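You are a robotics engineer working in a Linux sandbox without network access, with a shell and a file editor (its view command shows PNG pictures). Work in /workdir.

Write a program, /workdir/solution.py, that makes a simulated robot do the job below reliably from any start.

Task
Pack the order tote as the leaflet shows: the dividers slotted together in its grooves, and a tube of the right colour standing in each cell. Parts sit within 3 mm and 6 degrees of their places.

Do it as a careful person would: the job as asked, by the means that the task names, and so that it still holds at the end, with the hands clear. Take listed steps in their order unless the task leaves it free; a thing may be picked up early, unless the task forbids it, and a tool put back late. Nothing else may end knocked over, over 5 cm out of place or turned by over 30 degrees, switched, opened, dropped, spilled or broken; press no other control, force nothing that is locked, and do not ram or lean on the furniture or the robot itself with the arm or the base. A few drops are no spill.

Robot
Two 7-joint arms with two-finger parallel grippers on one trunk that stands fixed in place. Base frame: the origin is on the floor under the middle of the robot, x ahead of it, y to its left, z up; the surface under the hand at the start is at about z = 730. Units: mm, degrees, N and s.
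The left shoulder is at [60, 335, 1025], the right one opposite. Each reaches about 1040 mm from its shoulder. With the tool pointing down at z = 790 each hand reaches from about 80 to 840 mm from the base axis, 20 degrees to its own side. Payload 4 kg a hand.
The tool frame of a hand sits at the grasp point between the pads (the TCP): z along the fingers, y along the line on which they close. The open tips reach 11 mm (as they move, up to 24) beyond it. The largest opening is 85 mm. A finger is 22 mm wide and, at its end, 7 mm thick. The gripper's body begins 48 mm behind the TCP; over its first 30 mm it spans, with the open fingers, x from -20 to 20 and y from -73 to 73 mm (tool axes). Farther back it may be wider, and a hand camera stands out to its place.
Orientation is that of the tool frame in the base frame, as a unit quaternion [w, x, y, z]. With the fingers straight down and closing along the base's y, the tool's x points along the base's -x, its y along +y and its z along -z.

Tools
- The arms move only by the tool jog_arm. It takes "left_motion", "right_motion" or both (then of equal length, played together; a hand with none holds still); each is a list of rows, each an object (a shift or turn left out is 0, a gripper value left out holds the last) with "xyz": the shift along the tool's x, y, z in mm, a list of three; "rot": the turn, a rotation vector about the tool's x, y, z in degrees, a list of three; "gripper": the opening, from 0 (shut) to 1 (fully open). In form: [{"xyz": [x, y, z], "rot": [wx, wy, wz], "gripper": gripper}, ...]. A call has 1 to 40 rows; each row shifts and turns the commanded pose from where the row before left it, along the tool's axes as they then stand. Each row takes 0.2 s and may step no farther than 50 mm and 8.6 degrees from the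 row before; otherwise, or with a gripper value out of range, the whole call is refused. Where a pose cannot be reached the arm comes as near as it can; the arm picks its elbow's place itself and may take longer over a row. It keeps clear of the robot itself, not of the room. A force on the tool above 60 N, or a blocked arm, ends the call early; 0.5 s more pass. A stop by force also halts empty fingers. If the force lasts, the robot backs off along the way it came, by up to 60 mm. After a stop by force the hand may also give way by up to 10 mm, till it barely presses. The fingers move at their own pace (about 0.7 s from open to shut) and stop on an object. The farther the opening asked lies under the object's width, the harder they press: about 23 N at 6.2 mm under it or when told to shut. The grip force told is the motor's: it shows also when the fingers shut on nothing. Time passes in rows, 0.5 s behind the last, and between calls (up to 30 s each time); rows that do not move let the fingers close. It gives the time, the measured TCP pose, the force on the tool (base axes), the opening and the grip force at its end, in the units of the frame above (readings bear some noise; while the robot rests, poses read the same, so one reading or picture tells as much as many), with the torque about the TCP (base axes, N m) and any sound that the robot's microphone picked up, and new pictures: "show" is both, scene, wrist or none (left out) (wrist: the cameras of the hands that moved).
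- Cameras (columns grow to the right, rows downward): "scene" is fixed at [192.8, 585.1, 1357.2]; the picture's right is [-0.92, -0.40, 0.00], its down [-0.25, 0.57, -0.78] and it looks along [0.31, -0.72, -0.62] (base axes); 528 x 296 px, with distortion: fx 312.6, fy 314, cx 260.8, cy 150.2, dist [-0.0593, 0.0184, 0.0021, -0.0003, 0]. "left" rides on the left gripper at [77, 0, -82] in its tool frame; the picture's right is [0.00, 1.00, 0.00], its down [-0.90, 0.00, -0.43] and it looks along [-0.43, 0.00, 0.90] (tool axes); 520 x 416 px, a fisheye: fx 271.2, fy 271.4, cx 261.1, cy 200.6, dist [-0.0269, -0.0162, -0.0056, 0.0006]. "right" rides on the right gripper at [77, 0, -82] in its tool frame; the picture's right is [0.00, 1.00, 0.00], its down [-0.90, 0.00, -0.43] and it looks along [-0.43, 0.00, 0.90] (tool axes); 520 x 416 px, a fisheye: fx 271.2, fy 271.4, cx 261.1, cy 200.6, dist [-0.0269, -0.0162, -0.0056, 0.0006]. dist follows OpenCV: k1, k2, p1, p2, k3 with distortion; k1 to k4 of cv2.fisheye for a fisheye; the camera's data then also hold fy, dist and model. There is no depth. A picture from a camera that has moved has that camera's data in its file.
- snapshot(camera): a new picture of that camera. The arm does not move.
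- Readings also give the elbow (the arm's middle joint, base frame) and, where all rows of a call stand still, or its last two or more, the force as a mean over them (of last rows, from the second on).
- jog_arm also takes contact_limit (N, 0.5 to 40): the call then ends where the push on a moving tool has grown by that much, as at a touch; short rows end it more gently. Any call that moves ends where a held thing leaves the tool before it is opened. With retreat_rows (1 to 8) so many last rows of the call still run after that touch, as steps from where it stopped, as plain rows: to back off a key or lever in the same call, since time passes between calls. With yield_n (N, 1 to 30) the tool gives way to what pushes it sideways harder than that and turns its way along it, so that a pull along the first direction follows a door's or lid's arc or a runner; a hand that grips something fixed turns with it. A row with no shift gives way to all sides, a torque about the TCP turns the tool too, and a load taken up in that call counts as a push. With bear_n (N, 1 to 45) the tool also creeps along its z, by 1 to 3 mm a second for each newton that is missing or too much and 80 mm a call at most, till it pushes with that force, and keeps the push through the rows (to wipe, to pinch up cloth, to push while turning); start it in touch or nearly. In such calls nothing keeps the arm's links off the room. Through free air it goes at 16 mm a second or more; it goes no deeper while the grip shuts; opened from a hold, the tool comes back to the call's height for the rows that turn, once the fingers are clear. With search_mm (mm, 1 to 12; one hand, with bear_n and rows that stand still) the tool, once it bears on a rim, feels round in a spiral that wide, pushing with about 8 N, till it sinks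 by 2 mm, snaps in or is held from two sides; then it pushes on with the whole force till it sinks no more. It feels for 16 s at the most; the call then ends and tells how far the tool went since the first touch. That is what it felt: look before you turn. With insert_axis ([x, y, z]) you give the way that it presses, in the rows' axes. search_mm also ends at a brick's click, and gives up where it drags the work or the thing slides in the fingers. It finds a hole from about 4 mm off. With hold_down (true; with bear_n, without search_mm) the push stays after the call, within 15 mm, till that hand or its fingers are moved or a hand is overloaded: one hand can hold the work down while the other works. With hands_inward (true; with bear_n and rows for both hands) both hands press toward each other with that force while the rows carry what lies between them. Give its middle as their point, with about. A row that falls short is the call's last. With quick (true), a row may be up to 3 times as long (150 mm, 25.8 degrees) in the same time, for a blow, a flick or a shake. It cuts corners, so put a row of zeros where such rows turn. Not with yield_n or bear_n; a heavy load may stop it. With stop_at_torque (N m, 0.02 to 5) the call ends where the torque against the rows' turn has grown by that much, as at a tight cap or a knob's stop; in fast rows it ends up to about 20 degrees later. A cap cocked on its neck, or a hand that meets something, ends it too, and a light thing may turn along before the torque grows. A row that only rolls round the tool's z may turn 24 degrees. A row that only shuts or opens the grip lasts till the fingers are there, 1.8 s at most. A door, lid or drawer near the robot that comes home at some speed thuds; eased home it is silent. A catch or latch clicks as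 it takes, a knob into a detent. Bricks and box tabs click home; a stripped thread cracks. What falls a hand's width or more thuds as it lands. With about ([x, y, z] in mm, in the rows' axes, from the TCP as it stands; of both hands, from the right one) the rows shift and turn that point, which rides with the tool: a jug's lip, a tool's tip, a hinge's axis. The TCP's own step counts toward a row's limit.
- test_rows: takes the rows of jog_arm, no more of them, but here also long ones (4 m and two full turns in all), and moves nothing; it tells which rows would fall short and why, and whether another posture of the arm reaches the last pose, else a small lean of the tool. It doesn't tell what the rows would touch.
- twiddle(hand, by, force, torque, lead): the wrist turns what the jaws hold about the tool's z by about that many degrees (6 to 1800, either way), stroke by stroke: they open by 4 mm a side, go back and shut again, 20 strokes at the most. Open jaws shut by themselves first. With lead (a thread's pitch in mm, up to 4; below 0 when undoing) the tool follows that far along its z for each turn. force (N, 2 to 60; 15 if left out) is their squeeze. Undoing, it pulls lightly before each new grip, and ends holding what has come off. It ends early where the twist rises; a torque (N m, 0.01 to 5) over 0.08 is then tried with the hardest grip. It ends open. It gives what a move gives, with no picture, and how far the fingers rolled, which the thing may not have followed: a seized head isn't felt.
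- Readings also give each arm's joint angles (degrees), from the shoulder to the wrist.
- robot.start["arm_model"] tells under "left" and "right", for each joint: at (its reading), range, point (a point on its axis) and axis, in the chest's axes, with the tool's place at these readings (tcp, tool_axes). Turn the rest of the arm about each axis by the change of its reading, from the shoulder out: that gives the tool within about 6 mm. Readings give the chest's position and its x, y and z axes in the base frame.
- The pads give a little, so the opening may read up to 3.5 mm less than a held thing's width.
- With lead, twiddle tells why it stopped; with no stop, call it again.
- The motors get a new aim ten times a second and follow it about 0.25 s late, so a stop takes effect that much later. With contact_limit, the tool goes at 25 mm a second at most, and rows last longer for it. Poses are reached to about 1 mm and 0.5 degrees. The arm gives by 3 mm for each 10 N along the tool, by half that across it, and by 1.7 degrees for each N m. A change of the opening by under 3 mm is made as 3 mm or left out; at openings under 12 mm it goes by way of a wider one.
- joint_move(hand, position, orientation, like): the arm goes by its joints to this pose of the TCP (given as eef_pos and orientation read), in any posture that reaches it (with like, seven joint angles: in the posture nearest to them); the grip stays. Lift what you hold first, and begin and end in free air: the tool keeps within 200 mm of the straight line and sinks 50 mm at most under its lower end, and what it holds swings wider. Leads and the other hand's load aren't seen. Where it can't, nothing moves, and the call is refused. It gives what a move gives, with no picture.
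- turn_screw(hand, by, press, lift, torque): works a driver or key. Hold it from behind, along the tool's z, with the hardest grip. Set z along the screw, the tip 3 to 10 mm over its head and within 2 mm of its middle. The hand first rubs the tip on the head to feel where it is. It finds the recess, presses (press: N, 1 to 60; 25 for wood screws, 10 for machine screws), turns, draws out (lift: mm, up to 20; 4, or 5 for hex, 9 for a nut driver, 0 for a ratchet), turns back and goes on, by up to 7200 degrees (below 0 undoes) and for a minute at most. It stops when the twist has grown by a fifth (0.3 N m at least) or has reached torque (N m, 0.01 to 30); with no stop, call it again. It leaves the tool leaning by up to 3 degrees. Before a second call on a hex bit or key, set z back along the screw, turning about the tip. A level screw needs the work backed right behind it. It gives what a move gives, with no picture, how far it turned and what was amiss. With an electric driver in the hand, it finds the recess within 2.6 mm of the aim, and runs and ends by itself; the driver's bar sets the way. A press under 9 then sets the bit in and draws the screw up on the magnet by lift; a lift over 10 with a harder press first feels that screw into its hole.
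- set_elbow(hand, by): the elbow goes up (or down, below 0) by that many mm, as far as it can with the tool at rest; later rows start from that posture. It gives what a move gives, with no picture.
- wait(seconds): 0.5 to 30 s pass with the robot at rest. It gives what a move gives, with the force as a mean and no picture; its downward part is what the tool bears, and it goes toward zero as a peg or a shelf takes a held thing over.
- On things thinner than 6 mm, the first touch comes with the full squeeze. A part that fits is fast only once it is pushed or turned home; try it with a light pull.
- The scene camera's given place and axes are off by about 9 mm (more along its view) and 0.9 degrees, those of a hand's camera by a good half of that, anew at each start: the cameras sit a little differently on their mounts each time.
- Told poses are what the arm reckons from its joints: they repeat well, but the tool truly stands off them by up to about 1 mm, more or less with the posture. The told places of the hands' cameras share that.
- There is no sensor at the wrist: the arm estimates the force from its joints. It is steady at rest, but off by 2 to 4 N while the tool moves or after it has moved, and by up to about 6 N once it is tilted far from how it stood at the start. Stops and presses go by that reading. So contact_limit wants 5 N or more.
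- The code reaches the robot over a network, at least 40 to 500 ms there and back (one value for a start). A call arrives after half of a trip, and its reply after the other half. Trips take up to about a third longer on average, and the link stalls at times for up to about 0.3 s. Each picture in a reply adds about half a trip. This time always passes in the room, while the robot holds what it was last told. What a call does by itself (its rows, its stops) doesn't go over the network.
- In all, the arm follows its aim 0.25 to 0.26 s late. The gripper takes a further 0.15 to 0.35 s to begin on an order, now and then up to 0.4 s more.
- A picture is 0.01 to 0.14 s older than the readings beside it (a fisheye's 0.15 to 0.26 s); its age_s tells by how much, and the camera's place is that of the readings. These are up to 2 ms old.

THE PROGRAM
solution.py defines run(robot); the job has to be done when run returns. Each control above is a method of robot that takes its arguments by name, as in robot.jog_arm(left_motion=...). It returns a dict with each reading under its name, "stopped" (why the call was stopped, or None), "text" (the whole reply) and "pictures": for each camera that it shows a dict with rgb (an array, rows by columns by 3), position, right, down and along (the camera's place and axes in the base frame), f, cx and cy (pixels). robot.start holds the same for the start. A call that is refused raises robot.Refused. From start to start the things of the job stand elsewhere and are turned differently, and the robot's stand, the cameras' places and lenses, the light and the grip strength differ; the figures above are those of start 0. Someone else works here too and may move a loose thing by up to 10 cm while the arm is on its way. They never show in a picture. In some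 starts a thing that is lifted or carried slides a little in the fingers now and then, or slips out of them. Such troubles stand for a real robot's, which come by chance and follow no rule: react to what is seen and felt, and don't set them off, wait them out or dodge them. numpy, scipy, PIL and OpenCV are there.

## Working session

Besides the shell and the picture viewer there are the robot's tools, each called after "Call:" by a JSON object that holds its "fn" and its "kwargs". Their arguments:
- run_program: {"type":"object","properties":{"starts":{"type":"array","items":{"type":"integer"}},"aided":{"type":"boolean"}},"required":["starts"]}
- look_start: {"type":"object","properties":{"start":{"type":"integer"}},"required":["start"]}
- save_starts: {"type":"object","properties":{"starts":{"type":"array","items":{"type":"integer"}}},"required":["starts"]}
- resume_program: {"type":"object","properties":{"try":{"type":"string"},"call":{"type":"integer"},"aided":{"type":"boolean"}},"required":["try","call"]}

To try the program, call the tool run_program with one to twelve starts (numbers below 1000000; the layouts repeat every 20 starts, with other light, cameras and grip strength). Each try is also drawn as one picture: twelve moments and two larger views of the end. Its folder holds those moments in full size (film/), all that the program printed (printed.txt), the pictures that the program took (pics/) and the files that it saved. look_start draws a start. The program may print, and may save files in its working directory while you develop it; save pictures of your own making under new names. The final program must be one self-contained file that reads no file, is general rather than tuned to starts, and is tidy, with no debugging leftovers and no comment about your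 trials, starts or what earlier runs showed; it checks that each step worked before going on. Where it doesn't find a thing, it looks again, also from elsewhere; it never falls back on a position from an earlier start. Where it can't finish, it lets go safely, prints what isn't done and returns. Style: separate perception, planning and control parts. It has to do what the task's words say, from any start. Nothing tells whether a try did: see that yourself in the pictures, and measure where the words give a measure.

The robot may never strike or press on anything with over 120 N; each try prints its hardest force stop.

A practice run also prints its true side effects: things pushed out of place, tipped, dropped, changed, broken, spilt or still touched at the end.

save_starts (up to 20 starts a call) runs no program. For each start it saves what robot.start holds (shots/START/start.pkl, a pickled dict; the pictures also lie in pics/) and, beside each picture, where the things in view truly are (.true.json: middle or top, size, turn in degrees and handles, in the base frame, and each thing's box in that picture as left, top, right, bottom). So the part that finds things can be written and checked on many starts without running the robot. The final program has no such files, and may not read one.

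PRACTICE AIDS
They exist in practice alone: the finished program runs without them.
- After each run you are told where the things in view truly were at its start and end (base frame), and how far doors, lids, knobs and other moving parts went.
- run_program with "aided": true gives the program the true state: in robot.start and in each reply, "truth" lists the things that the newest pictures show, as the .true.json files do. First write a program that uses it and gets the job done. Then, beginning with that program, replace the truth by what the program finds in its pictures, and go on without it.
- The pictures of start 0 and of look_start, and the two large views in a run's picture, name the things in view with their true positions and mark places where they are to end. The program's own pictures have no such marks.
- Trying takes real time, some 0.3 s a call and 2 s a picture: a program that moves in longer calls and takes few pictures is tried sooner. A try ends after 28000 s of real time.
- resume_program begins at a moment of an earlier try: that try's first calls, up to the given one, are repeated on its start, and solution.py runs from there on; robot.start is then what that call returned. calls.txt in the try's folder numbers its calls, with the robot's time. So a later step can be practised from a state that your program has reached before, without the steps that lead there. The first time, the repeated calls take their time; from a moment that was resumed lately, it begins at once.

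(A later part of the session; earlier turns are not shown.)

```bash
cd /workdir && cat src/40_arm.py src/41_packer.py
```

```text
# ----------------------------------------------------------------------------------------------
# Control: one arm
# ----------------------------------------------------------------------------------------------


class Arm:
    """Moves one hand through poses in the base frame and keeps its latest readings."""

    ROWS_PER_CALL = 40
    STILL = {"xyz": [0, 0, 0]}
    REST_POSTURE = [0, 20, 0, 90, 0, 70, 90]

    def __init__(self, robot, sign):
        self.robot, self.sign, self.side = robot, sign, "left" if sign > 0 else "right"
        self.camera = HandCamera()
        self.other = None
        self.load = None        # the part in the fingers, in the tool frame
        self.read(robot.start)
        self.aim = self.pose    # the commanded pose, from which rows count

    def read(self, reply):
        w, x, y, z = reply[self.side + "_orientation"]
        self.pose = Pose(reply[self.side + "_eef_pos"], Rotation.from_quat([x, y, z, w]).as_matrix())
        self.opening = float(reply[self.side + "_opening"])

    def _rows(self, path, step):
        rows, last = [], self.aim
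        for goal in path:
            for pose in glide(self.sign, last, goal, step):
                rows.append({"xyz": last.to_local(pose.p).tolist(), "rot": turn_vector(last.R.T @ pose.R).tolist()})
                last = pose
            rows.append(self.STILL)
        self.aim = last
        return rows

    def _jog(self, rows, show="none", **options):
        """Plays rows and gives the last reply. Raises if a load is lost or the arm is stopped unasked."""
        while rows:
            batch, rows = rows[:self.ROWS_PER_CALL], rows[self.ROWS_PER_CALL:]
            reply = self.robot.jog_arm(**{self.side + "_motion": batch}, show="none" if rows else show, **options)
            stop = reply["stopped"] or ""
            for arm in (self, self.other):
                arm.read(reply)
                if arm.load and (arm.opening < 1 or ("left the tool" in stop and arm.other.side + " hand" not in stop)):
                    arm.load, stop = None, "a %s slipped out of the %s hand" % (name_of(arm.load), arm.side)
            if "as much as was asked" in stop:
                break
            if stop:
                self.aim = self.pose
                raise Setback(stop)
        return reply

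    def move(self, *path, opening=None, look=False):
        """Goes through free air by these poses. With look, gives a view from the last one."""
        goal = path[-1] if path else self.aim
        for _ in range(3):
            rows = self._rows(path or [goal], 40.0) + [self.STILL] * look
            if opening is not None:
                rows[0] = dict(rows[0], gripper=opening / FULL_OPENING)
            reply = self._jog(rows, show="wrist" if look else "none")
            distance, angle = self.pose.gap_to(goal)
            if distance < 3 and angle < 1.5:
                break
            self._jog([self.STILL] * 2)
            self.aim, path = self.pose, [goal]
        else:
            raise Setback("the %s hand cannot reach %s" % (self.side, goal.p.round()))
        if not look:
            return None
        self.aim = self.pose
        return View(reply["pictures"][self.side], self.pose.p, self.opening, self.camera)

    def feel(self, pose, force):
        """Goes slowly toward a pose. True if the tool met that much force on the way."""
        start = self.aim
        touched = bool(self._jog(self._rows([pose], 5.0), contact_limit=force)["stopped"])
        if touched:
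            way = unit(pose.p - start.p)
            self.aim = Pose(start.p + way * ((self.pose.p - start.p) @ way), pose.R)
        return touched

    def set_fingers(self, opening):
        self.load = None
        self._jog([{"gripper": opening / FULL_OPENING}])

    def swing_to(self, pose):
        """Goes by the joints, high above the work, into the rest posture or one near it."""
        x, y, z, w = Rotation.from_matrix(pose.R).as_quat()
        self.read(self.robot.joint_move(hand=self.side, position=pose.p.tolist(), orientation=[w, x, y, z],
                                        like=self.REST_POSTURE))
        self.aim = self.pose


# ----------------------------------------------------------------------------------------------
# Control: the job
# ----------------------------------------------------------------------------------------------


class Workplace:
    """Both arms in the scene: safe moves, and looking about."""

    TOTE_LOOKOUTS = [(470, 0), (470, -200), (470, 200), (600, -100), (600, 100), (350, -100), (350, 100)]
    STATIONS = [(-20, -240), (-20, 240), (110, 240), (-130, 240), (0, 0), (110, -240), (-130, -240),
                (0, 420), (140, 0), (-150, 0), (0, -390)]      # about the tote

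    def __init__(self, robot):
        self.arms = {sign: Arm(robot, sign) for sign in (1, -1)}
        self.arms[1].other, self.arms[-1].other = self.arms[-1], self.arms[1]
        self.scene = Scene()
        self.last_used = self.arms[-1]

    def obstacles(self, arm):
        return self.scene.solids() + hand_solids(arm.other.pose, arm.other.opening)

    def go(self, arm, pose, opening=None, look=False):
        """Moves a hand to a pose over whatever is in the way."""
        points = hand_points(round(max(arm.opening, opening or 0)))
        lowest = (self.scene.tote.p[2] if self.scene.tote else TABLE_Z + RIM_OVER_TABLE) + 55
        if arm.load:
            points = np.vstack([points, Solid.of(arm.load).skin(8.0)])
            lowest -= 18 if arm.load.is_tube else 44
        return arm.move(*plan_route(arm.sign, arm.aim, pose, points, self.obstacles(arm), lowest), opening=opening, look=look)

    def park(self, arm):
        if max(arm.pose.gap_to(park_pose(arm.sign))) > 10:
            self.go(arm, park_pose(arm.sign))

    def use(self, sign):
        """The arm, with the other one out of its way."""
        self.park(self.arms[-sign])
        self.last_used = self.arms[sign]
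        return self.last_used

    def arm_over(self, point):
        def awkwardness(sign):
            return (strain(sign, tool_pose([point[0], point[1], 930], 90 * sign)) - sign * point[1] / 2000
                    + 0.1 * (self.arms[sign] is not self.last_used))
        return self.use(min((1, -1), key=awkwardness))

    def look(self, arm, point, azimuths, slant=25, distance=250, yaws=range(0, 360, 30)):
        """Views of a point from those of the directions that the arm can reach."""
        views = []
        for azimuth in azimuths:
            pose = plan_view(arm.sign, arm.aim, self.obstacles(arm), point, azimuth, slant, distance, yaws)
            if pose:
                views.append(self.go(arm, pose, opening=None if arm.load else FULL_OPENING, look=True))
        return views

    def find_the_tote(self):
        for x, y in self.TOTE_LOOKOUTS:
            arm = self.use(1 if y > 0 else -1)
            view = self.go(arm, tool_pose([x, y, 1030], 90 * arm.sign), opening=FULL_OPENING, look=True)
            self.scene.tote = find_tote(view, np.array([x, y, TABLE_Z + RIM_OVER_TABLE]), 200, np.arange(-88, 90, 4))
            if self.scene.tote:
                return
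        raise Setback("the tote is nowhere to be seen")

    def calibrate(self, sign):
        arm, views = self.use(sign), []
        for higher in (0, 50):
            views += [self.go(arm, pose, opening=FULL_OPENING, look=True)
                      for pose in plan_calibration(sign, self.scene.tote.p, higher)]
            tote = calibrate(arm.camera, views, self.scene.tote)
            if tote:
                self.scene.tote = tote
                return
            self.find_the_tote()
            self.use(sign)
        raise Setback("the %s camera's views of the tote disagree" % arm.side)

    def read_the_leaflet(self):
        for sign, sideways in ((-1, (-140, -10, 110, -260)), (1, (140, 270, 10))):
            arm, views = self.use(sign), []
            for y in sideways:
                point = self.scene.tote.p + [210, y, 0]
                views += self.look(arm, point, [180], 45, 350, sign * np.array([0, 15, 30, 45]))
                self.scene.leaflet = read_leaflet(views, self.scene.tote.p[2] - RIM_OVER_TABLE) if len(views) > 1 else None
                if self.scene.leaflet:
                    self.scene.slots = packing_list(self.scene.leaflet.rows)
                    return
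        raise Setback("the leaflet's plan cannot be read")

    def track_tote(self, arm, views):
        """Measures the tote again. If it has been moved, so may have everything else: True in that case."""
        scene = self.scene
        tote, support = fit_pose(views, rim_edges, scene.tote, SLIDE)
        for azimuth in () if support > 0.45 else (45, 225, 135, 315):
            yaws = heading(scene.tote.R[:, 0]) + np.arange(-32, 33, 4)
            tote = next((find_tote(view, scene.tote.p, 140, yaws) for view in self.look(arm, scene.tote.p, [azimuth], 12, 290)), None)
            if tote:
                break
        if tote is None:
            raise Setback("the tote is not where it was")
        distance, angle = tote.gap_to(scene.tote)
        scene.tote = tote
        if distance > 8 or angle > 2:
            scene.loose = []
        return distance > 8 or angle > 2

    def inspect(self, point):
        point = np.array([point[0], point[1], self.scene.tote.p[2] - 25])
        arm = self.arm_over(point)
        views = self.look(arm, point, (45, 135, 225, 315))
        if over_tote(self.scene.tote, point, 40):
            self.track_tote(arm, views)
        observe(self.scene, views, point)

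    def search(self, near=None):
        """Looks about till every part is accounted for, beginning near a point if one is given."""
        points = [self.scene.tote.to_world([x, y, 0]) for x, y in self.STATIONS]
        if near is not None:
            points.sort(key=lambda point: np.linalg.norm((point - near)[:2]))
        for point in points:
            if self.scene.unaccounted():
                self.inspect(point)


class Packer(Workplace):
    """Carries out plans, checks each step, and starts over from a fresh look where one has failed."""

    TRIES_PER_SLOT = 10
    NUDGES = [(0, 0), (0, 0), (2.5, 0), (-2.5, 0), (0, 2), (0, -2), (5, 0), (-5, 0)]   # along the tool's x and y

    def __init__(self, robot):
        super().__init__(robot)
        self.taken_from = None      # the tool's pose at the last pick

    def close_views(self, arm, part, grasp, stereo):
        """Views from just above a grasp: straight on, or from either side of it."""
        tool = part.pose @ grasp.grip
        hover = tool.moved(HOVER * way_out(tool))
        return [self.go(arm, hover.moved(aside * tool.R[:, 1]), opening=FULL_OPENING if stereo else grasp.opening, look=True)
                for aside in ((-40, 40) if stereo else (0,))]

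    def take(self, arm, part, grasp):
        """Feels its way onto a part and grips it."""
        tool = part.pose @ grasp.grip
        out = way_out(tool)
        arm.move(tool.moved(HOVER * out), opening=grasp.opening)
        arm.move(tool.moved((32 if grasp.from_top else 45) * out))
        if arm.feel(tool.moved(0 if grasp.from_top else -5 * out), 6):
            if (arm.aim.p - tool.p) @ out > 9:
                arm.move(tool.moved(HOVER * out))
                raise Setback("the fingers met something on their way to a %s" % name_of(part))
            arm.move(arm.aim.moved((finger_reach(grasp.width) - finger_reach(grasp.opening)) * out))
        arm.set_fingers(0)
        if abs(arm.opening - grasp.width) > (1.5 if grasp.width < 6 else 4.5):
            arm.set_fingers(grasp.opening)
            arm.move(tool.moved(HOVER * out))
            raise Setback("the fingers missed a %s" % name_of(part))
        arm.load = part.at(grasp.grip.inverse())

    def pick(self, arm, plan):
        views = self.close_views(arm, plan.part, plan.grasp, plan.grasp.from_top and not plan.part.is_tube)
        part = refit_part(views, plan.part, self.scene.tote)
        if part is None or np.linalg.norm(part.middle - plan.part.middle) > 5:
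            raise Setback("a %s is not where it was" % name_of(plan.part))
        self.take(arm, part, plan.grasp)
        self.scene.loose.remove(plan.part)
        self.taken_from = arm.aim
        if not part.upright and arm.feel(arm.aim.moved(55 * UP), 12):
            self.let_go(arm, self.taken_from, plan.grasp.opening)
            raise Setback("a %s is caught" % name_of(part))

    def let_go(self, arm, tool, opening):
        """Lowers the load to where the tool has this pose, opens and draws back."""
        arm.feel(tool, 7)
        arm.set_fingers(opening)
        arm.move(arm.aim.moved(HOVER * way_out(arm.aim)))

    def hand_over(self, holder, plan):
        taker, grasp = holder.other, plan.handover.grasp
        self.go(holder, plan.handover.place @ plan.grasp.grip)
        self.last_used, part = taker, holder.load.at(holder.pose @ holder.load.pose)
        views = self.close_views(taker, part, grasp, True)
        part = refit_part(views, part, self.scene.tote, SHIFT_AND_RISE if part.is_tube else SLIDE_AND_RISE)
        if part is None:
            raise Setback("a %s does not show in the %s hand" % (name_of(plan.part), holder.side))
        self.take(taker, part, grasp)
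        holder.set_fingers(plan.grasp.width + 20)
        holder.move(holder.aim.moved(-90 * holder.aim.R[:, 2]))
        return self.use(taker.sign)

    def seat(self, arm, slot, seat):
        """Lowers the load into a slot, or onto a spare place, and lets go of it there."""
        above = (slot.height + 14) * UP
        for _ in range(3):
            view = self.go(arm, (self.scene.tote @ seat).moved(above), look=True)
            if slot not in self.scene.slots or not self.track_tote(arm, [view]):
                break
        tool = self.scene.tote @ seat
        for x, y in self.NUDGES:
            target = tool.moved(tool.R @ [x, y, 0] * [1, 1, 0])
            self.go(arm, target.moved(above))
            arm.feel(target.moved(-6 * UP), 7)
            if arm.aim.p[2] - tool.p[2] < 13:
                arm.set_fingers(released_opening(slot))
                return
            arm.move(target.moved(above))
        raise Setback("a %s does not go into its place" % name_of(slot))

    def carry_out(self, plan, slot):
        arm = self.use(plan.sign)
        self.pick(arm, plan)
        if plan.handover:
            arm = self.hand_over(arm, plan)
        self.put(arm, slot, plan.seat)

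    def put(self, arm, slot, seat):
        """Seats the load and looks whether it stands as it should."""
        self.seat(arm, slot, seat)
        part, hover = self.scene.in_base(slot), arm.aim.moved(HOVER * UP)
        if part.is_tube:
            views = [arm.move(hover, look=True)]
        else:
            arm.move(hover)
            views = [arm.move(hover.moved(aside * hover.R[:, 1]), opening=FULL_OPENING, look=True) for aside in (-40, 40)]
        seen = refit_part(views, part, self.scene.tote)
        if seen is None or np.linalg.norm(seen.pose.p - part.pose.p) > 5:
            raise Setback("a %s does not stand where it was put" % name_of(slot))
        if slot in self.scene.slots:
            self.scene.filled.append(slot)
        else:
            self.scene.loose.append(seen)

    def put_away(self, arm):
        """Sets the load down: upright on a spare place if it is held by its top, else where it was picked up."""
        grip = arm.load.pose.inverse()
        if np.linalg.norm(grip.p[1:]) < 10:
            for place in spare_places(self.scene, arm.load.at(self.taken_from @ arm.load.pose), np.zeros(3))[:8]:
                seat = plan_setdown(self.scene, arm.sign, place, grip, self.scene.solids())[1]
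                if seat:
                    return self.put(arm, place, seat)
        self.go(arm, self.taken_from.moved(55 * UP))
        self.let_go(arm, self.taken_from, arm.opening + 10)

    def free_hands(self):
        for arm in (self.last_used, self.last_used.other):
            if arm.load:
                self.put_away(self.use(arm.sign))

    def advance(self, slot):
        """Does the next thing toward filling a slot."""
        if self.scene.unaccounted() and slot.kind not in [part.kind for part in self.scene.loose]:
            self.search(self.last_used.pose.p)
        plan, place = plan_packing(self.scene, slot), slot
        if plan is None:
            plan, place = plan_clearing(self.scene, slot)
        if plan is None:
            raise Setback("no %s can be taken" % name_of(slot))
        self.carry_out(plan, place)

    def check_tubes(self):
        """Looks into the packed tote, and counts only the tubes that it shows in their cells."""
        self.scene.filled = [slot for slot in self.scene.filled if not slot.is_tube]
        self.inspect(self.scene.tote.p)

    def undone(self):
        return [slot for slot in self.scene.slots if slot not in self.scene.filled]

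    def prepare(self):
        for arm in self.arms.values():
            arm.swing_to(park_pose(arm.sign))
        self.find_the_tote()
        self.calibrate(1)
        self.calibrate(-1)
        self.read_the_leaflet()
        self.search()
        stood = [self.scene.in_tote(part) for part in self.scene.loose if part.upright]
        self.scene.homes = [part for part in stood if abs(part.pose.p[2] - part.height + RIM_OVER_BOARD) < 2]

    def pack(self):
        tries, trouble = Counter(), None
        while self.undone():
            slot = self.undone()[0]
            tries[slot] += 1
            if tries[slot] > self.TRIES_PER_SLOT:
                raise Setback("it was tried %d times" % self.TRIES_PER_SLOT)
            try:
                self.free_hands()
                if trouble is not None:
                    self.inspect(trouble)
                    self.search(trouble)
                    trouble = None
                else:
                    self.advance(slot)
                if not self.undone():
                    self.check_tubes()
            except Setback as setback:
                print("Setback: %s." % setback)
                trouble = self.last_used.pose.p

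    def stand_down(self):
        for step in (self.free_hands, lambda: self.park(self.last_used), lambda: self.park(self.last_used.other)):
            try:
                step()
            except Setback as setback:
                print("While standing down: %s." % setback)


def run(robot):
    packer = Packer(robot)
    try:
        packer.prepare()
        packer.pack()
        print("The tote is packed.")
    except (Setback, robot.Refused) as reason:
        missing = ", ".join(name_of(slot) for slot in packer.undone()) or "everything"
        print("Not finished: %s. Still to be packed: %s." % (reason, missing))
    packer.stand_down()
```

```bash
cd /workdir && cat src/00_head.py src/01_setback.py src/05_parts.py src/10_geometry.py src/30_reach.py src/31_scene.py src/35_observe.py
```

```text
"""Packs the order tote: dividers into its grooves, then a tube into each cell as the leaflet shows.

Units are mm and degrees, in the robot's base frame unless a name says otherwise.
"""
import functools
import itertools
import math
from collections import Counter
from dataclasses import dataclass

import cv2
import numpy as np
from scipy import ndimage
from scipy.optimize import least_squares
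from scipy.spatial import cKDTree
from scipy.spatial.transform import Rotation


class Setback(Exception):
    """A step did not work; it may be tried again after a fresh look."""


# ----------------------------------------------------------------------------------------------
# The parts
# ----------------------------------------------------------------------------------------------

TABLE_Z = 730.0
TOTE_INNER, TOTE_OUTER = (61.7, 82.7), (67.6, 88.6)     # half sizes of the rim
TOTE_DEPTH = 50.0
RIM_OVER_BOARD, RIM_OVER_TABLE = 54.0, 63.0
PITCH = 42.0
DIVIDER_LENGTH = {"long": 162.0, "short": 120.0}
DIVIDER_HEIGHT, DIVIDER_THICKNESS = 48.0, 3.0
TUBE_RADIUS, TUBE_LENGTH = 17.0, 76.0
CAP_RADIUS, CAP_LENGTH = 16.3, 18.5
RAIL_SPACING, RAIL_SIZE = 90.0, 12.0                    # the two rails of the dividers' rack


# ----------------------------------------------------------------------------------------------
# Geometry
# ----------------------------------------------------------------------------------------------

UP = np.array([0.0, 0.0, 1.0])
DOWN = np.diag([-1.0, 1.0, -1.0])


def unit(v):
    v = np.asarray(v, float)
    return v / (np.linalg.norm(v, axis=-1, keepdims=True) + 1e-12)


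def turn(vector):
    """Rotation matrix of a rotation vector in degrees."""
    return Rotation.from_rotvec(vector, degrees=True).as_matrix()


def turn_vector(matrix):
    return Rotation.from_matrix(matrix).as_rotvec(degrees=True)


def wrap(angle, period=360.0):
    return (angle + period / 2) % period - period / 2


def heading(v):
    return np.degrees(np.arctan2(v[1], v[0]))


def angle_between(a, b):
    return np.degrees(np.arctan2(np.linalg.norm(np.cross(a, b)), np.dot(a, b)))


def level(angle):
    """The level unit vector with this heading."""
    return np.array([np.cos(np.radians(angle)), np.sin(np.radians(angle)), 0.0])


class Pose:
    """A rigid frame: its origin p, and its axes as the columns of R."""

    def __init__(self, p, R=None):
        self.p = np.array(p, float)
        self.R = np.eye(3) if R is None else np.array(R, float)

    def __matmul__(self, other):
        return Pose(self.to_world(other.p), self.R @ other.R)

    def inverse(self):
        return Pose(-self.p @ self.R, self.R.T)

    def to_world(self, points):
        return np.asarray(points) @ self.R.T + self.p

    def to_local(self, points):
        return (np.asarray(points) - self.p) @ self.R

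    def moved(self, shift):
        return Pose(self.p + shift, self.R)

    def at_height(self, z):
        return Pose([self.p[0], self.p[1], z], self.R)

    def gap_to(self, other):
        """Distance and angle to another frame."""
        return np.linalg.norm(self.p - other.p), np.linalg.norm(turn_vector(self.R.T @ other.R))


def tool_pose(point, yaw, lean=(0.0, 0.0, 0.0)):
    """A tool that points down, turned by yaw and then leant by a level rotation vector."""
    return Pose(point, turn(lean) @ turn(yaw * UP) @ DOWN)


def yaw_and_lean(R):
    lean = unit(np.cross(-UP, R[:, 2])) * angle_between(-UP, R[:, 2])
    return heading((turn(lean).T @ R @ DOWN)[:, 0]), lean


# The hand, in its tool frame.

CAMERA = Pose([77.0, 0.0, -82.0], np.column_stack(
    [[0.0, 1.0, 0.0], unit([-0.9025, 0.0, -0.4307]), unit([-0.4307, 0.0, 0.9025])]))
FULL_OPENING = 85.0


def finger_reach(opening):
    """How far the tips stand beyond the TCP: they advance on an arc as they shut."""
    return np.sqrt(57.5 ** 2 - (opening / 2 - 5.7) ** 2) - 33.0


def hand_prisms(opening):
    """The hand as convex prisms: (half width along x, outline in y and z)."""
    h, tip = opening / 2, finger_reach(opening)
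    elbow = (55.0 + 7.0 * h / 42.5, tip - 88.0 - 10.0 * h / 42.5)
    finger = [
        (11.0, [(h, tip), (h + 7, tip), (h + 9, tip - 38), (h, tip - 38)]),
        (11.0, [(h, tip - 36), (h + 8, tip - 18), (h + 16, tip - 28), (h + 16, tip - 38)]),
        (14.0, [(h, tip - 36), (h + 16, tip - 28), (h + 31, tip - 46), (h + 31, tip - 57), (h, tip - 50)]),
        (20.0, [(h + 1, tip - 40), (h + 12, tip - 38), (22.0, -80.0), (6.0, -78.0)]),
        (19.0, [(h + 20, tip - 47), (h + 31, tip - 48), (elbow[0] + 6, elbow[1]), (28.0, -88.0)])]
    mirrored = [(x, [(-y, z) for y, z in outline]) for x, outline in finger]
    return finger + mirrored + [(32.0, [(-40.0, -66.0), (40.0, -66.0), (42.0, -95.0), (-42.0, -95.0)])]


def prism_corners(half_width, outline):
    return np.array([(x, y, z) for x in (-half_width, half_width) for y, z in outline])


# ----------------------------------------------------------------------------------------------
# Planning: what an arm can reach. sign is 1 for the left arm and -1 for the right one.
# ----------------------------------------------------------------------------------------------

SHOULDER = np.array([60.0, 335.0, 1025.0])
UPPER_ARM, FOREARM, WRIST_TO_TCP = 420.0, 315.0, 310.0
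ROW_ANGLE = 8.0


def posture(sign, pose):
    """With the elbow up: the wrist's distance from the shoulder, the forearm's twist, the wrist's bend and roll."""
    x, y, z = pose.p - WRIST_TO_TCP * pose.R[:, 2] - SHOULDER * [1, sign, 1]
    out, reach = math.hypot(x, y), math.hypot(x, y, z)
    droop = math.acos(max(-1.0, min(1.0, (FOREARM ** 2 + reach ** 2 - UPPER_ARM ** 2) / (2 * FOREARM * reach))))
    rise, level_share = math.sin(math.atan2(z, out) - droop), math.cos(math.atan2(z, out) - droop)
    x, y = x / out, y / out
    forearm = np.array([[rise * x, rise * y, -level_share], [-y, x, 0.0], [level_share * x, level_share * y, rise]])
    R = forearm @ pose.R
    twist, bend, roll = math.atan2(R[1, 2], R[0, 2]), math.acos(R[2, 2]), math.atan2(-R[2, 1], R[2, 0])
    return reach, math.degrees(twist), math.degrees(bend), math.degrees(roll)


def strain(sign, pose):
    """Zero for an easy pose, more near a limit of the arm, and infinite beyond it."""
    reach, twist, bend, roll = posture(sign, pose)
    loads = [(340 - reach) / 96, (reach - 660) / 62, (35 - bend) / 25, (bend - 90) / 22,
             (abs(twist) - 40) / 95, (abs(roll) - 115) / 43]
    return sum(load ** 2 for load in loads if load > 0) / 2 if max(loads) < 1 else np.inf


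def roll_travel(sign, start, end):
    """How far the wrist has to roll, in full turns."""
    return abs(posture(sign, end)[3] - posture(sign, start)[3]) / 360


def glide(sign, start, end, step):
    """Poses along a straight line after start, with the hand turning the way that keeps it off its stop."""
    (yaw, lean), (end_yaw, end_lean) = yaw_and_lean(start.R), yaw_and_lean(end.R)
    shortest, ways = wrap(end_yaw - yaw), []
    for sweep in (shortest, shortest - np.copysign(360, shortest)):
        angle = abs(sweep) + np.linalg.norm(end_lean - lean)
        count = int(np.ceil(max(np.linalg.norm(end.p - start.p) / step, angle / ROW_ANGLE, 0.5)))
        ways.append([tool_pose(start.p + s * (end.p - start.p), yaw + s * sweep, lean + s * (end_lean - lean))
                     for s in np.arange(1, count + 1) / count])
        if angle < 12 or np.abs(np.diff([posture(sign, pose)[3] for pose in [start] + ways[-1]])).max() < 180:
            return ways[-1]
    return ways[0]


def park_pose(sign):
    return tool_pose([400.0, 380.0 * sign, 1030.0], 90.0 * sign)


# ----------------------------------------------------------------------------------------------
# Planning: the scene and the room that things take
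# ----------------------------------------------------------------------------------------------


@dataclass
class Solid:
    """A box, or the cylinder in it if it stands for a tube."""

    frame: Pose
    half_size: np.ndarray
    part: Part = None

    @staticmethod
    def of(part):
        half = [TUBE_RADIUS] * 2 if part.is_tube else [DIVIDER_LENGTH[part.kind] / 2, DIVIDER_THICKNESS / 2]
        return Solid(Pose(part.middle, part.pose.R), np.array(half + [part.height / 2]), part)

    def gap(self, points):
        """The least distance of these points from it; below zero if one lies inside."""
        local = np.abs(self.frame.R.T @ (points - self.frame.p).T)
        if self.part and self.part.is_tube:
            local[0], local[1] = np.sqrt(local[0] ** 2 + local[1] ** 2), 0
        beyond = local - self.half_size[:, None]
        return np.sqrt((np.maximum(beyond, 0) ** 2).sum(0).min()) or beyond.max(0).min()

    def skin(self, spacing):
        axes = [np.linspace(-half, half, int(2 * half / spacing) + 2) for half in self.half_size]
        points = np.array(list(itertools.product(*axes)))
        points = points[np.isclose(np.abs(points), self.half_size).any(1)]
        if self.part and self.part.is_tube:
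            points[:, :2] /= np.maximum(np.hypot(*points[:, :2].T) / TUBE_RADIUS, 1)[:, None]
        return self.frame.to_world(points)


WRIST_SOLIDS = [Solid(Pose(middle), np.array(half, float)) for middle, half in (
    ([68, 0, -92], [34, 24, 26]), ([25, 0, -175], [80, 50, 50]), ([0, 0, -235], [52, 52, 140]))]


@functools.lru_cache(maxsize=None)
def hand_points(opening):
    """Points all over the hand, its camera and its wrist, in the tool frame."""
    points = [solid.skin(22.0) for solid in WRIST_SOLIDS]
    for half_width, outline in hand_prisms(opening):
        for start, end in zip(outline, outline[1:] + outline[:1]):
            points += [Edges.line([x, *start], [x, *end], UP, UP, 6.0).points[:-1] for x in (-half_width, 0, half_width)]
    return np.vstack(points)


def hand_solids(tool, opening):
    corners = [prism_corners(*prism) for prism in hand_prisms(opening)]
    boxes = [Solid(Pose((each.max(0) + each.min(0)) / 2), np.ptp(each, axis=0) / 2) for each in corners]
    return [Solid(tool @ box.frame, box.half_size) for box in boxes + WRIST_SOLIDS]


def clearance(points, solids, enough=40.0):
    """The least distance of the points from the solids, up to what is enough."""
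    for solid in solids:
        near = points[:, 2] < solid.frame.p[2] + np.abs(solid.frame.R[2]) @ solid.half_size + enough
        if near.any():
            enough = min(enough, solid.gap(points[near]))
    return enough


def packing_list(rows):
    """Each part at its place in the tote's frame, in the leaflet's order: long dividers, short ones, rows of tubes."""
    top, cap = DIVIDER_HEIGHT - TOTE_DEPTH, TUBE_LENGTH - TOTE_DEPTH
    return ([Part("long", Pose([x * PITCH, 0, top], turn(90 * UP))) for x in (0.5, -0.5)]
            + [Part("short", Pose([0, y * PITCH, top])) for y in (1, 0, -1)]
            + [Part(rows[row][column], Pose([(1 - row) * PITCH, (1.5 - column) * PITCH, cap]))
               for row in range(3) for column in (3, 2, 1, 0)])


class Scene:
    """What is known of the workplace. Slots and homes are kept in the tote's frame, since they move with it."""

    def __init__(self):
        self.tote = self.leaflet = None
        self.slots, self.filled = [], []    # where parts belong, and which of those places hold theirs
        self.loose = []                     # the other parts, where they were last seen
        self.homes = []                     # the parts that stood on the board at first

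    def in_base(self, part):
        return part.at(self.tote @ part.pose)

    def in_tote(self, part):
        return part.at(self.tote.inverse() @ part.pose)

    def unaccounted(self):
        """The kinds of the parts that are neither packed nor known to lie about."""
        wanted = Counter(slot.kind for slot in self.slots if slot not in self.filled)
        return list((wanted - Counter(part.kind for part in self.loose)).elements())

    def slot_of(self, part):
        """The slot that a part sits in properly, or None."""
        local = self.in_tote(part).pose
        for slot in self.slots:
            aligned = part.is_tube or abs(local.R[:, 0] @ slot.pose.R[:, 0]) > 0.998
            if slot.kind == part.kind and part.upright and aligned and np.linalg.norm(local.p - slot.pose.p) < 6:
                return slot
        return None

    def rails(self):
        stood = [self.in_base(home).pose for home in self.homes if not home.is_tube]
        if len(stood) < 2:
            return []
        rack = Pose(np.mean([pose.p for pose in stood], 0), stood[0].R)
        half = [RAIL_SIZE / 2, np.abs(rack.to_local([pose.p for pose in stood])[:, 1]).max() + 24, RAIL_SIZE / 2]
        height = RAIL_SIZE / 2 - DIVIDER_HEIGHT - 2     # a little low, as finger tips may rest on a rail
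        return [Solid(rack @ Pose([side * RAIL_SPACING / 2, 0, height]), np.array(half)) for side in (-1, 1)]

    def solids(self, but=None):
        """Everything that a hand or its load has to keep clear of."""
        if self.tote is None:
            return []
        solids = [Solid.of(part) for part in self.loose + [self.in_base(slot) for slot in self.filled] if part is not but]
        for axis, side in itertools.product((0, 1), (-1, 1)):
            middle, half = -RIM_OVER_BOARD / 2 * UP, np.array([*TOTE_OUTER, RIM_OVER_BOARD / 2])
            half[axis] = (TOTE_OUTER[axis] - TOTE_INNER[axis]) / 2
            middle[axis] = side * (TOTE_INNER[axis] + half[axis])
            solids.append(Solid(self.tote @ Pose(middle), half))
        return solids + self.rails() + ([Solid(self.leaflet.frame, self.leaflet.half_size)] if self.leaflet else [])


# ----------------------------------------------------------------------------------------------
# Perception: keeping the scene up to date
# ----------------------------------------------------------------------------------------------


def refit_part(views, part, tote, freedom=None):
    """The part as the views show it close to where it should be, or None."""
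    if part.is_tube:
        seen = refit_tube(views, part, (SHIFT if part.upright else SLIDE) if freedom is None else freedom)
        return seen if seen.merit > 0.55 else None
    seen = refit_divider(views, part, tote, SLIDE if freedom is None else freedom)
    return seen if seen.merit > 0.45 else None


def observe(scene, views, point):
    """Enters what several views of a point show around it, and strikes out what they no longer show there."""
    def covered(place, radius, count):
        on_leaflet = Solid(scene.leaflet.frame, scene.leaflet.half_size).gap(place[None]) < 5
        return (np.linalg.norm((place - point)[:2]) < radius and not on_leaflet
                and sum(bool(view.sees(place)) for view in views) >= count)

    scene.loose = [part for part in scene.loose if not (
        covered(part.pose.p, 170, 3) if part.is_tube else covered(part.middle, 125, 3))]
    known = [part for part in scene.loose + [scene.in_base(slot) for slot in scene.filled] if not part.is_tube]
    kinds = [kind for kind in scene.unaccounted() if kind in DIVIDER_LENGTH]
    found = find_tubes(views, scene.tote, lambda place: covered(place, 240, 2))
    if kinds and len(views) > 2:
        found += [part for part in find_dividers(views, scene.tote, point, 210, known, kinds) if covered(part.middle, 160, 3)]
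    for part in found:
        slot = scene.slot_of(part)
        if slot is None:
            scene.loose = [other for other in scene.loose if other.is_tube != part.is_tube
                           or np.linalg.norm(other.pose.p - part.pose.p) > 20] + [part]
        elif slot not in scene.filled:
            scene.filled.append(slot)
```

```bash
cd /workdir && cat src/32_plans.py
```

```text
# ----------------------------------------------------------------------------------------------
# Planning: views, routes, grasps and handovers
# ----------------------------------------------------------------------------------------------

HOVER = 85.0        # how far a hand stands back from a grasp or a seat before it goes in


def cheapest(options, finish):
    """Of (cost, option) pairs, the one with the least cost + finish(option), as such a pair."""
    best = (np.inf, None)
    for cost, option in sorted(options, key=lambda pair: pair[0]):
        if cost >= best[0]:
            break
        cost += finish(option)
        best = (cost, option) if cost < best[0] else best
    return best


def crowding(gap, least, plenty):
    return np.inf if gap < least else 0.8 * ramp(gap, plenty, least)


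def plan_view(sign, now, solids, point, azimuth, slant, distance, yaws):
    """An easy pose whose camera looks at a point from about this direction, or None."""
    options = []
    for yaw, share, farther in itertools.product(yaws, (0.0, 0.5, 1.0), (0, 50)):
        eye = point + (distance + farther) * turn(slant * level(azimuth + 90)) @ UP
        R = tool_pose(eye, yaw, share * slant * level(azimuth + 90)).R
        pose, (x, y, z) = Pose(eye - R @ CAMERA.p, R), (point - eye) @ R
        off_middle = ((np.degrees(np.arctan2(-x, z)) - 10) / 30) ** 2 + (np.degrees(np.arctan2(y, z)) / 60) ** 2
        options.append((3 * strain(sign, pose) + 3 * roll_travel(sign, now, pose) + off_middle + farther / 150, pose))
    return cheapest(options, lambda pose: crowding(clearance(pose.to_world(hand_points(85)), solids), 15, 30))[1]


def plan_calibration(sign, point, higher):
    """Poses that show a point with the hand variously turned and leant, and off to either side of the picture."""
    poses = []
    for yaw, lean, aside in ((90, 0, -110), (90, 0, 110), (45, -20 * level(90), 0), (180, 20 * level(0), 0),
                             (180, -20 * level(0), 0), (270, 0, 0), (135, 18 * level(90), 0)):
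        for share, distance in itertools.product((1.0, 0.6, 0.2), (225 + higher, 190 + higher)):
            R = tool_pose(point, sign * yaw, share * lean * np.ones(3)).R
            pose = Pose(point - R @ (CAMERA.p + [-0.14 * distance, share * aside, distance]), R)
            if strain(sign, pose) < 0.35:
                poses.append(pose)
                break
    return poses


def plan_route(sign, start, end, points, solids, lowest):
    """Up, across and down, so that these points of hand and load cross above lowest and clear of the solids."""
    for height in np.arange(min(start.p[2], end.p[2]), 1200, 12.0):
        up, across = start.at_height(max(height, start.p[2])), end.at_height(max(height, end.p[2]))
        swept = [pose.to_world(points) for pose in glide(sign, up, across, 25.0)]
        if min(each[:, 2].min() for each in swept) >= lowest and all(clearance(each, solids) > 9 for each in swept):
            return [pose for pose, last in ((up, start), (across, up), (end, across)) if max(pose.gap_to(last)) > 0.01]
    raise Setback("there is no free way to %s" % end.p.round())


@dataclass
class Grasp:
    grip: Pose          # the tool in the part's frame
    width: float
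    opening: float      # on the way in
    from_top: bool      # whether the part can be put into its slot with this grip


def way_out(tool):
    """The steepest direction in which the fingers can slide off what they hold."""
    return unit(UP - tool.R[:, 1] * tool.R[2, 1])


def hand_on_way(tool, opening):
    points = tool.to_world(hand_points(round(opening)))
    return np.vstack([points + back * way_out(tool) for back in (0, 20, 45, 75, 110)])


def spins(part):
    """The turns about its own z that leave a part as it is."""
    return [Pose([0, 0, 0], turn(angle * UP)) for angle in range(0, 360, 15 if part.is_tube else 180)]


def top_grips(part):
    """Grips on a part's top, each with its cost: in the middle or off it, straight or leaning along the pads."""
    offsets = [0] if part.is_tube else [0, -21, 21, -42, 42] if part.kind == "short" else [0, -21, 21, -60, 60]
    return [(abs(offset) / 25 + abs(lean) / 10, Pose([offset, 0, -8], DOWN @ turn([0, lean, 0])) @ Pose(-12 * UP))
            for offset in offsets for lean in (0, -12, 12)]


def top_grasps(part, grip):
    width, gaps = (2 * CAP_RADIUS, (9.0, 4.5)) if part.is_tube else (DIVIDER_THICKNESS, (11.0, 5.5))
    return [(0.7 * k, Grasp(spin @ grip, width, width + 2 * gap, True))
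            for spin in spins(part) for k, gap in enumerate(gaps)]


def side_grasps(part):
    """Grasps that leave the top free for the other hand: across a tube's body, or on both long edges of a divider."""
    down = part.pose.R.T @ -UP
    if part.is_tube:
        width, gaps, depths = 2 * TUBE_RADIUS, (7.5, 4.5), (14.0, 10.0)
        places = [(abs(depth - 44) / 30, -depth * UP) for depth in (44, 54, 36)]
        entries = [(abs(roll) / 25, level(heading(down) + roll)) for roll in (0, -25, 25)]
    else:
        width, gaps, depths = DIVIDER_HEIGHT, (5.5, 3.5), (8.0, DIVIDER_THICKNESS / 2)
        places = [(0.1 * k, np.array([side * x, 0, -DIVIDER_HEIGHT / 2])) for side in (-1, 1)
                  for k, x in enumerate((56, 65, 74) if part.kind == "long" else (46, 54))]
        entries = [(0.0, np.array([0, np.copysign(1, down[1]), 0]))]
    grasps = []
    for (aside, place), (rolled, entry), flip, lean, deep, wide in itertools.product(
            places, entries, (-1, 1), (0, -20, 20), (0, 1), (0, 1)):
        closing = flip * (np.cross(UP, entry) if part.is_tube else UP)
        R = np.column_stack([np.cross(closing, entry), closing, entry]) @ turn([0, lean, 0])
        grip = Pose(place, R) @ Pose((depths[deep] - finger_reach(width)) * UP)
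        grasps.append((aside + rolled + abs(lean) / 30 + 0.5 * deep + 0.6 * wide,
                       Grasp(grip, width, width + 2 * gaps[wide], False)))
    return grasps


def released_opening(part):
    return 40.0 if part.is_tube else 17.0


def pick_options(scene, sign, part, grasps):
    """Those of the (cost, grasp) pairs that the arm can reach without the hand going into the floor."""
    floors = floors_at(scene.tote, part.middle)
    floor = max(floors[floors < Solid.of(part).skin(20.0)[:, 2].min() + 4], default=floors[-1])
    options = []
    for cost, grasp in grasps:
        tool = part.pose @ grasp.grip
        cost += strain(sign, tool) + 0.5 * strain(sign, tool.moved(HOVER * way_out(tool)))
        if cost < np.inf and tool.R[2, 2] < -0.45 and tool.to_world(hand_points(round(grasp.width)))[:, 2].min() > floor - 0.4:
            options.append((cost, grasp))
    return options


def pick_crowding(part, grasp, solids):
    return crowding(clearance(hand_on_way(part.pose @ grasp.grip, grasp.opening), solids), 1.5, 8)


def plan_setdown(scene, sign, slot, grip, solids):
    """The cost and the tool's pose, in the tote's frame, for seating a part that is held by this top grip."""
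    options = []
    for spin in spins(slot):
        seat = slot.pose @ spin @ grip
        tool = scene.tote @ seat
        options.append((strain(sign, tool) + 0.5 * strain(sign, tool.moved(slot.height * UP))
                        + roll_travel(sign, park_pose(sign), tool), seat))
    return cheapest(options, lambda seat: crowding(
        clearance(hand_on_way(scene.tote @ seat, released_opening(slot)), solids), 0.3, 3))


@dataclass
class Handover:
    place: Pose         # of the part, upright in the air
    grasp: Grasp        # of the hand that takes it


@dataclass
class Plan:
    """How a part gets into a slot. With a handover, the other arm seats it."""

    sign: int
    part: Part
    grasp: Grasp
    seat: Pose
    handover: Handover = None


def plan_direct(scene, parts, slot):
    """The best plan in which one hand takes one of the parts by its top and seats it, or None."""
    best = (np.inf, None)
    for (cost, grip), sign, part in itertools.product(sorted(top_grips(slot), key=lambda pair: pair[0]), (1, -1), parts):
        options = pick_options(scene, sign, part, top_grasps(part, grip)) if cost < best[0] else []
        if not options or cost + min(pair[0] for pair in options) >= best[0]:
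            continue
        solids = scene.solids(but=part)
        seating, seat = plan_setdown(scene, sign, slot, grip, solids)
        if seat:
            way = np.linalg.norm(part.pose.p - scene.tote.to_world(seat.p)) / 1000
            way += 0.6 * (sign * (part.pose.p[1] - scene.tote.p[1]) < 0)
            options = [(more + roll_travel(sign, part.pose @ grasp.grip, scene.tote @ seat), grasp) for more, grasp in options]
            picking, grasp = cheapest(options, lambda grasp: pick_crowding(part, grasp, solids))
            if cost + seating + picking + way < best[0]:
                best = cost + seating + picking + way, Plan(sign, part, grasp, seat)
    return best[1]


def plan_meeting(scene, sign, part, held, grip, solids):
    """Where one hand should hold a part upright so that the other can take it by this top grip, or None."""
    holder, takes = hand_solids(held.grip, held.opening), []
    for _, grasp in top_grasps(part, grip)[::2]:
        askew = abs(grasp.grip.R[:, 1] @ held.grip.R[:, 1])
        if (askew < 0.14 or askew > 0.99) and clearance(grasp.grip.to_world(hand_points(round(grasp.opening))), holder) > 4:
            takes.append((askew, grasp))
    options = []
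    for x, y, z, yaw in itertools.product((420, 500), (-130, 0, 130), (915, 960, 1010), range(0, 360, 20)):
        place = Pose([x, y, z], turn(yaw * UP))
        cost = strain(sign, place @ held.grip) + (z - 915) / 150 + 0.3 * over_tote(scene.tote, place.p, 20)
        for askew, grasp in takes if cost < np.inf else []:
            tool = place @ grasp.grip
            options.append((cost + askew + strain(-sign, tool) + strain(-sign, tool.moved(HOVER * UP)), Handover(place, grasp)))

    def room(meeting):
        points = np.vstack([(meeting.place @ grasp.grip).to_world(hand_points(60)) for grasp in (held, meeting.grasp)])
        return crowding(min(clearance(points, solids), points[:, 2].min() - scene.tote.p[2] - 25), 15, 30)

    return cheapest(options, room)[1]


def plan_with_handover(scene, part, slot):
    """The best plan in which one hand rights a fallen part and the other seats it, or None."""
    solids, options = scene.solids(but=part), []
    for sign in (1, -1):
        seatings = [(cost + seating, grip, seat) for cost, grip in top_grips(slot)[:3]
                    for seating, seat in [plan_setdown(scene, -sign, slot, grip, solids)]]
        seating, grip, seat = min(seatings, key=lambda each: each[0])
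        if seat:
            options += [(cost + seating + pick_crowding(part, grasp, solids), sign, grasp, grip, seat)
                        for cost, grasp in pick_options(scene, sign, part, side_grasps(part))]
    for cost, sign, grasp, grip, seat in sorted(options, key=lambda each: each[0])[:12]:
        meeting = cost < np.inf and plan_meeting(scene, sign, part, grasp, grip, solids)
        if meeting:
            return Plan(sign, part, grasp, seat, meeting)
    return None


def plan_packing(scene, slot):
    """A plan that fills a slot, or None. A part that has fallen onto the tote goes first."""
    parts = [part for part in scene.loose if part.kind == slot.kind]
    parts = [part for part in parts if over_tote(scene.tote, Solid.of(part).skin(20.0)).any()] or parts
    plan = plan_direct(scene, parts, slot)
    for part in parts:
        plan = plan or plan_with_handover(scene, part, slot)
    return plan


def spare_places(scene, part, shunned):
    """Free places on the board where a part can stand for a while, away from a point; the nearest first."""
    if part.is_tube:
        corners = [[x * TOTE_OUTER[0], y * TOTE_OUTER[1]] for x in (-1, 1) for y in (-1, 1)]
        board = cv2.convexHull(np.float32(corners + [home.pose.p[:2] for home in scene.homes]))
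        points = plane_grid(Pose((TUBE_LENGTH - RIM_OVER_BOARD) * UP), 450, 450, 18).reshape(-1, 3)
        places = [part.at(Pose(point)) for point in points if cv2.pointPolygonTest(board, point[:2].tolist(), False) >= 0]
        solids, room = scene.solids(but=part), 18
    else:
        places = [part.at(home.pose) for home in scene.homes if not home.is_tube]
        solids, room = [solid for solid in scene.solids(but=part) if solid.part], 8
    places = [place for place in places if not over_tote(scene.tote, scene.in_base(place).middle)
              and np.linalg.norm(scene.in_base(place).middle - shunned) > (120 if part.is_tube else 60)
              and clearance(Solid.of(scene.in_base(place)).skin(12.0), solids) > room]
    return sorted(places, key=lambda place: np.linalg.norm(scene.in_base(place).middle - part.middle))


def plan_clearing(scene, slot):
    """A plan that moves aside a standing part which keeps the hands from a part for this slot, and its new place."""
    choices = []
    for part, sign in itertools.product([part for part in scene.loose if part.kind == slot.kind], (1, -1)):
        solids = scene.solids(but=part)
        for cost, grasp in pick_options(scene, sign, part, top_grasps(part, top_grips(part)[0][1]) + side_grasps(part)):
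            points = hand_on_way(part.pose @ grasp.grip, grasp.opening)
            hit = [solid.part for solid in solids if solid.gap(points) < 3]
            if hit and all(other in scene.loose and other.upright for other in hit):
                choices.append((len(hit) + cost, hit, part))
    tried = []
    for _, hit, part in sorted(choices, key=lambda choice: choice[0]):
        for blocker in [other for other in hit if other not in tried]:
            tried.append(blocker)
            for place in spare_places(scene, blocker, part.middle)[:6]:
                plan = plan_direct(scene, [blocker], place)
                if plan:
                    return plan, place
    return None, None
```

Call:
{"fn": "run_program", "kwargs": {"starts": [0]}}

```text
start 0: the program ran to its end; ended at 311 s after 92 calls; force stops 0; side effects: none; picture: runs/010_start0/film.png
truly, at the start (base frame, mm): long divider middle [360.0, -325.0, 763.0], turned -90.0 degrees; long divider middle [495.0, -325.0, 763.0], turned -90.0 degrees; short divider middle [315.0, -325.0, 763.0], turned -90.0 degrees; short divider middle [405.0, -325.0, 763.0], turned -90.0 degrees; short divider middle [450.0, -325.0, 763.0], turned -90.0 degrees; red capped tube middle [510.0, 225.0, 777.0], turned -42.0 degrees; red capped tube middle [370.0, 226.0, 777.0], turned -55.0 degrees; blue capped tube middle [369.0, 88.0, 777.0], turned -34.0 degrees; green capped tube middle [369.0, 156.0, 777.0], turned -77.0 degrees; yellow capped tube middle [442.0, 89.0, 777.0], turned -70.0 degrees; red capped tube middle [440.0, 159.0, 777.0], turned -91.0 degrees; blue capped tube middle [512.0, 90.0, 777.0], turned -108.0 degrees; blue capped tube middle [510.0, 159.0, 777.0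], turned -73.0 degrees; yellow capped tube middle [300.0, 224.0, 777.0], turned -118.0 degrees; yellow capped tube middle [440.0, 224.0, 777.0], turned -69.0 degrees; red capped tube middle [299.0, 90.0, 777.0], turned -67.0 degrees
truly, at the end (base frame, mm): long divider middle [360.0, -325.0, 763.0], turned -90.0 degrees; long divider middle [461.0, -75.0, 767.0], turned -90.0 degrees; short divider middle [315.0, -325.0, 763.0], turned -90.0 degrees; short divider middle [405.0, -325.0, 763.0], turned -90.0 degrees; short divider middle [450.0, -325.0, 763.0], turned -90.0 degrees; red capped tube middle [510.0, 225.0, 777.0], turned -42.0 degrees; red capped tube middle [370.0, 226.0, 777.0], turned -55.0 degrees; blue capped tube middle [369.0, 88.0, 777.0], turned -34.0 degrees; green capped tube middle [369.0, 156.0, 777.0], turned -77.0 degrees; yellow capped tube middle [442.0, 89.0, 777.0], turned -70.0 degrees; red capped tube middle [440.0, 159.0, 777.0], turned -91.0 degrees; blue capped tube middle [512.0, 90.0, 777.0], turned -108.0 degrees; blue capped tube middle [510.0, 159.0, 777.0], turned -73.0 degrees; yellow capped tube middle [300.0, 224.0, 777.0], turned -118.0 degrees; yellow capped tube middle [440.0, 224.0, 777.0], turned -69.0 degrees; red capped tube middle [299.0, 90.0, 777.0], turned -67.0 degrees
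Setback: a long divider does not stand where it was put.
Setback: a long divider is not where it was.
Setback: no long divider can be taken.
Setback: no long divider can be taken.
Setback: no long divider can be taken.
Not finished: it was tried 10 times. Still to be packed: long divider, long divider, short divider, short divider, short divider, green tube, blue tube, red tube, red tube, blue tube, blue tube, red tube, yellow tube, green tube, red tube, yellow tube, yellow tube.
```

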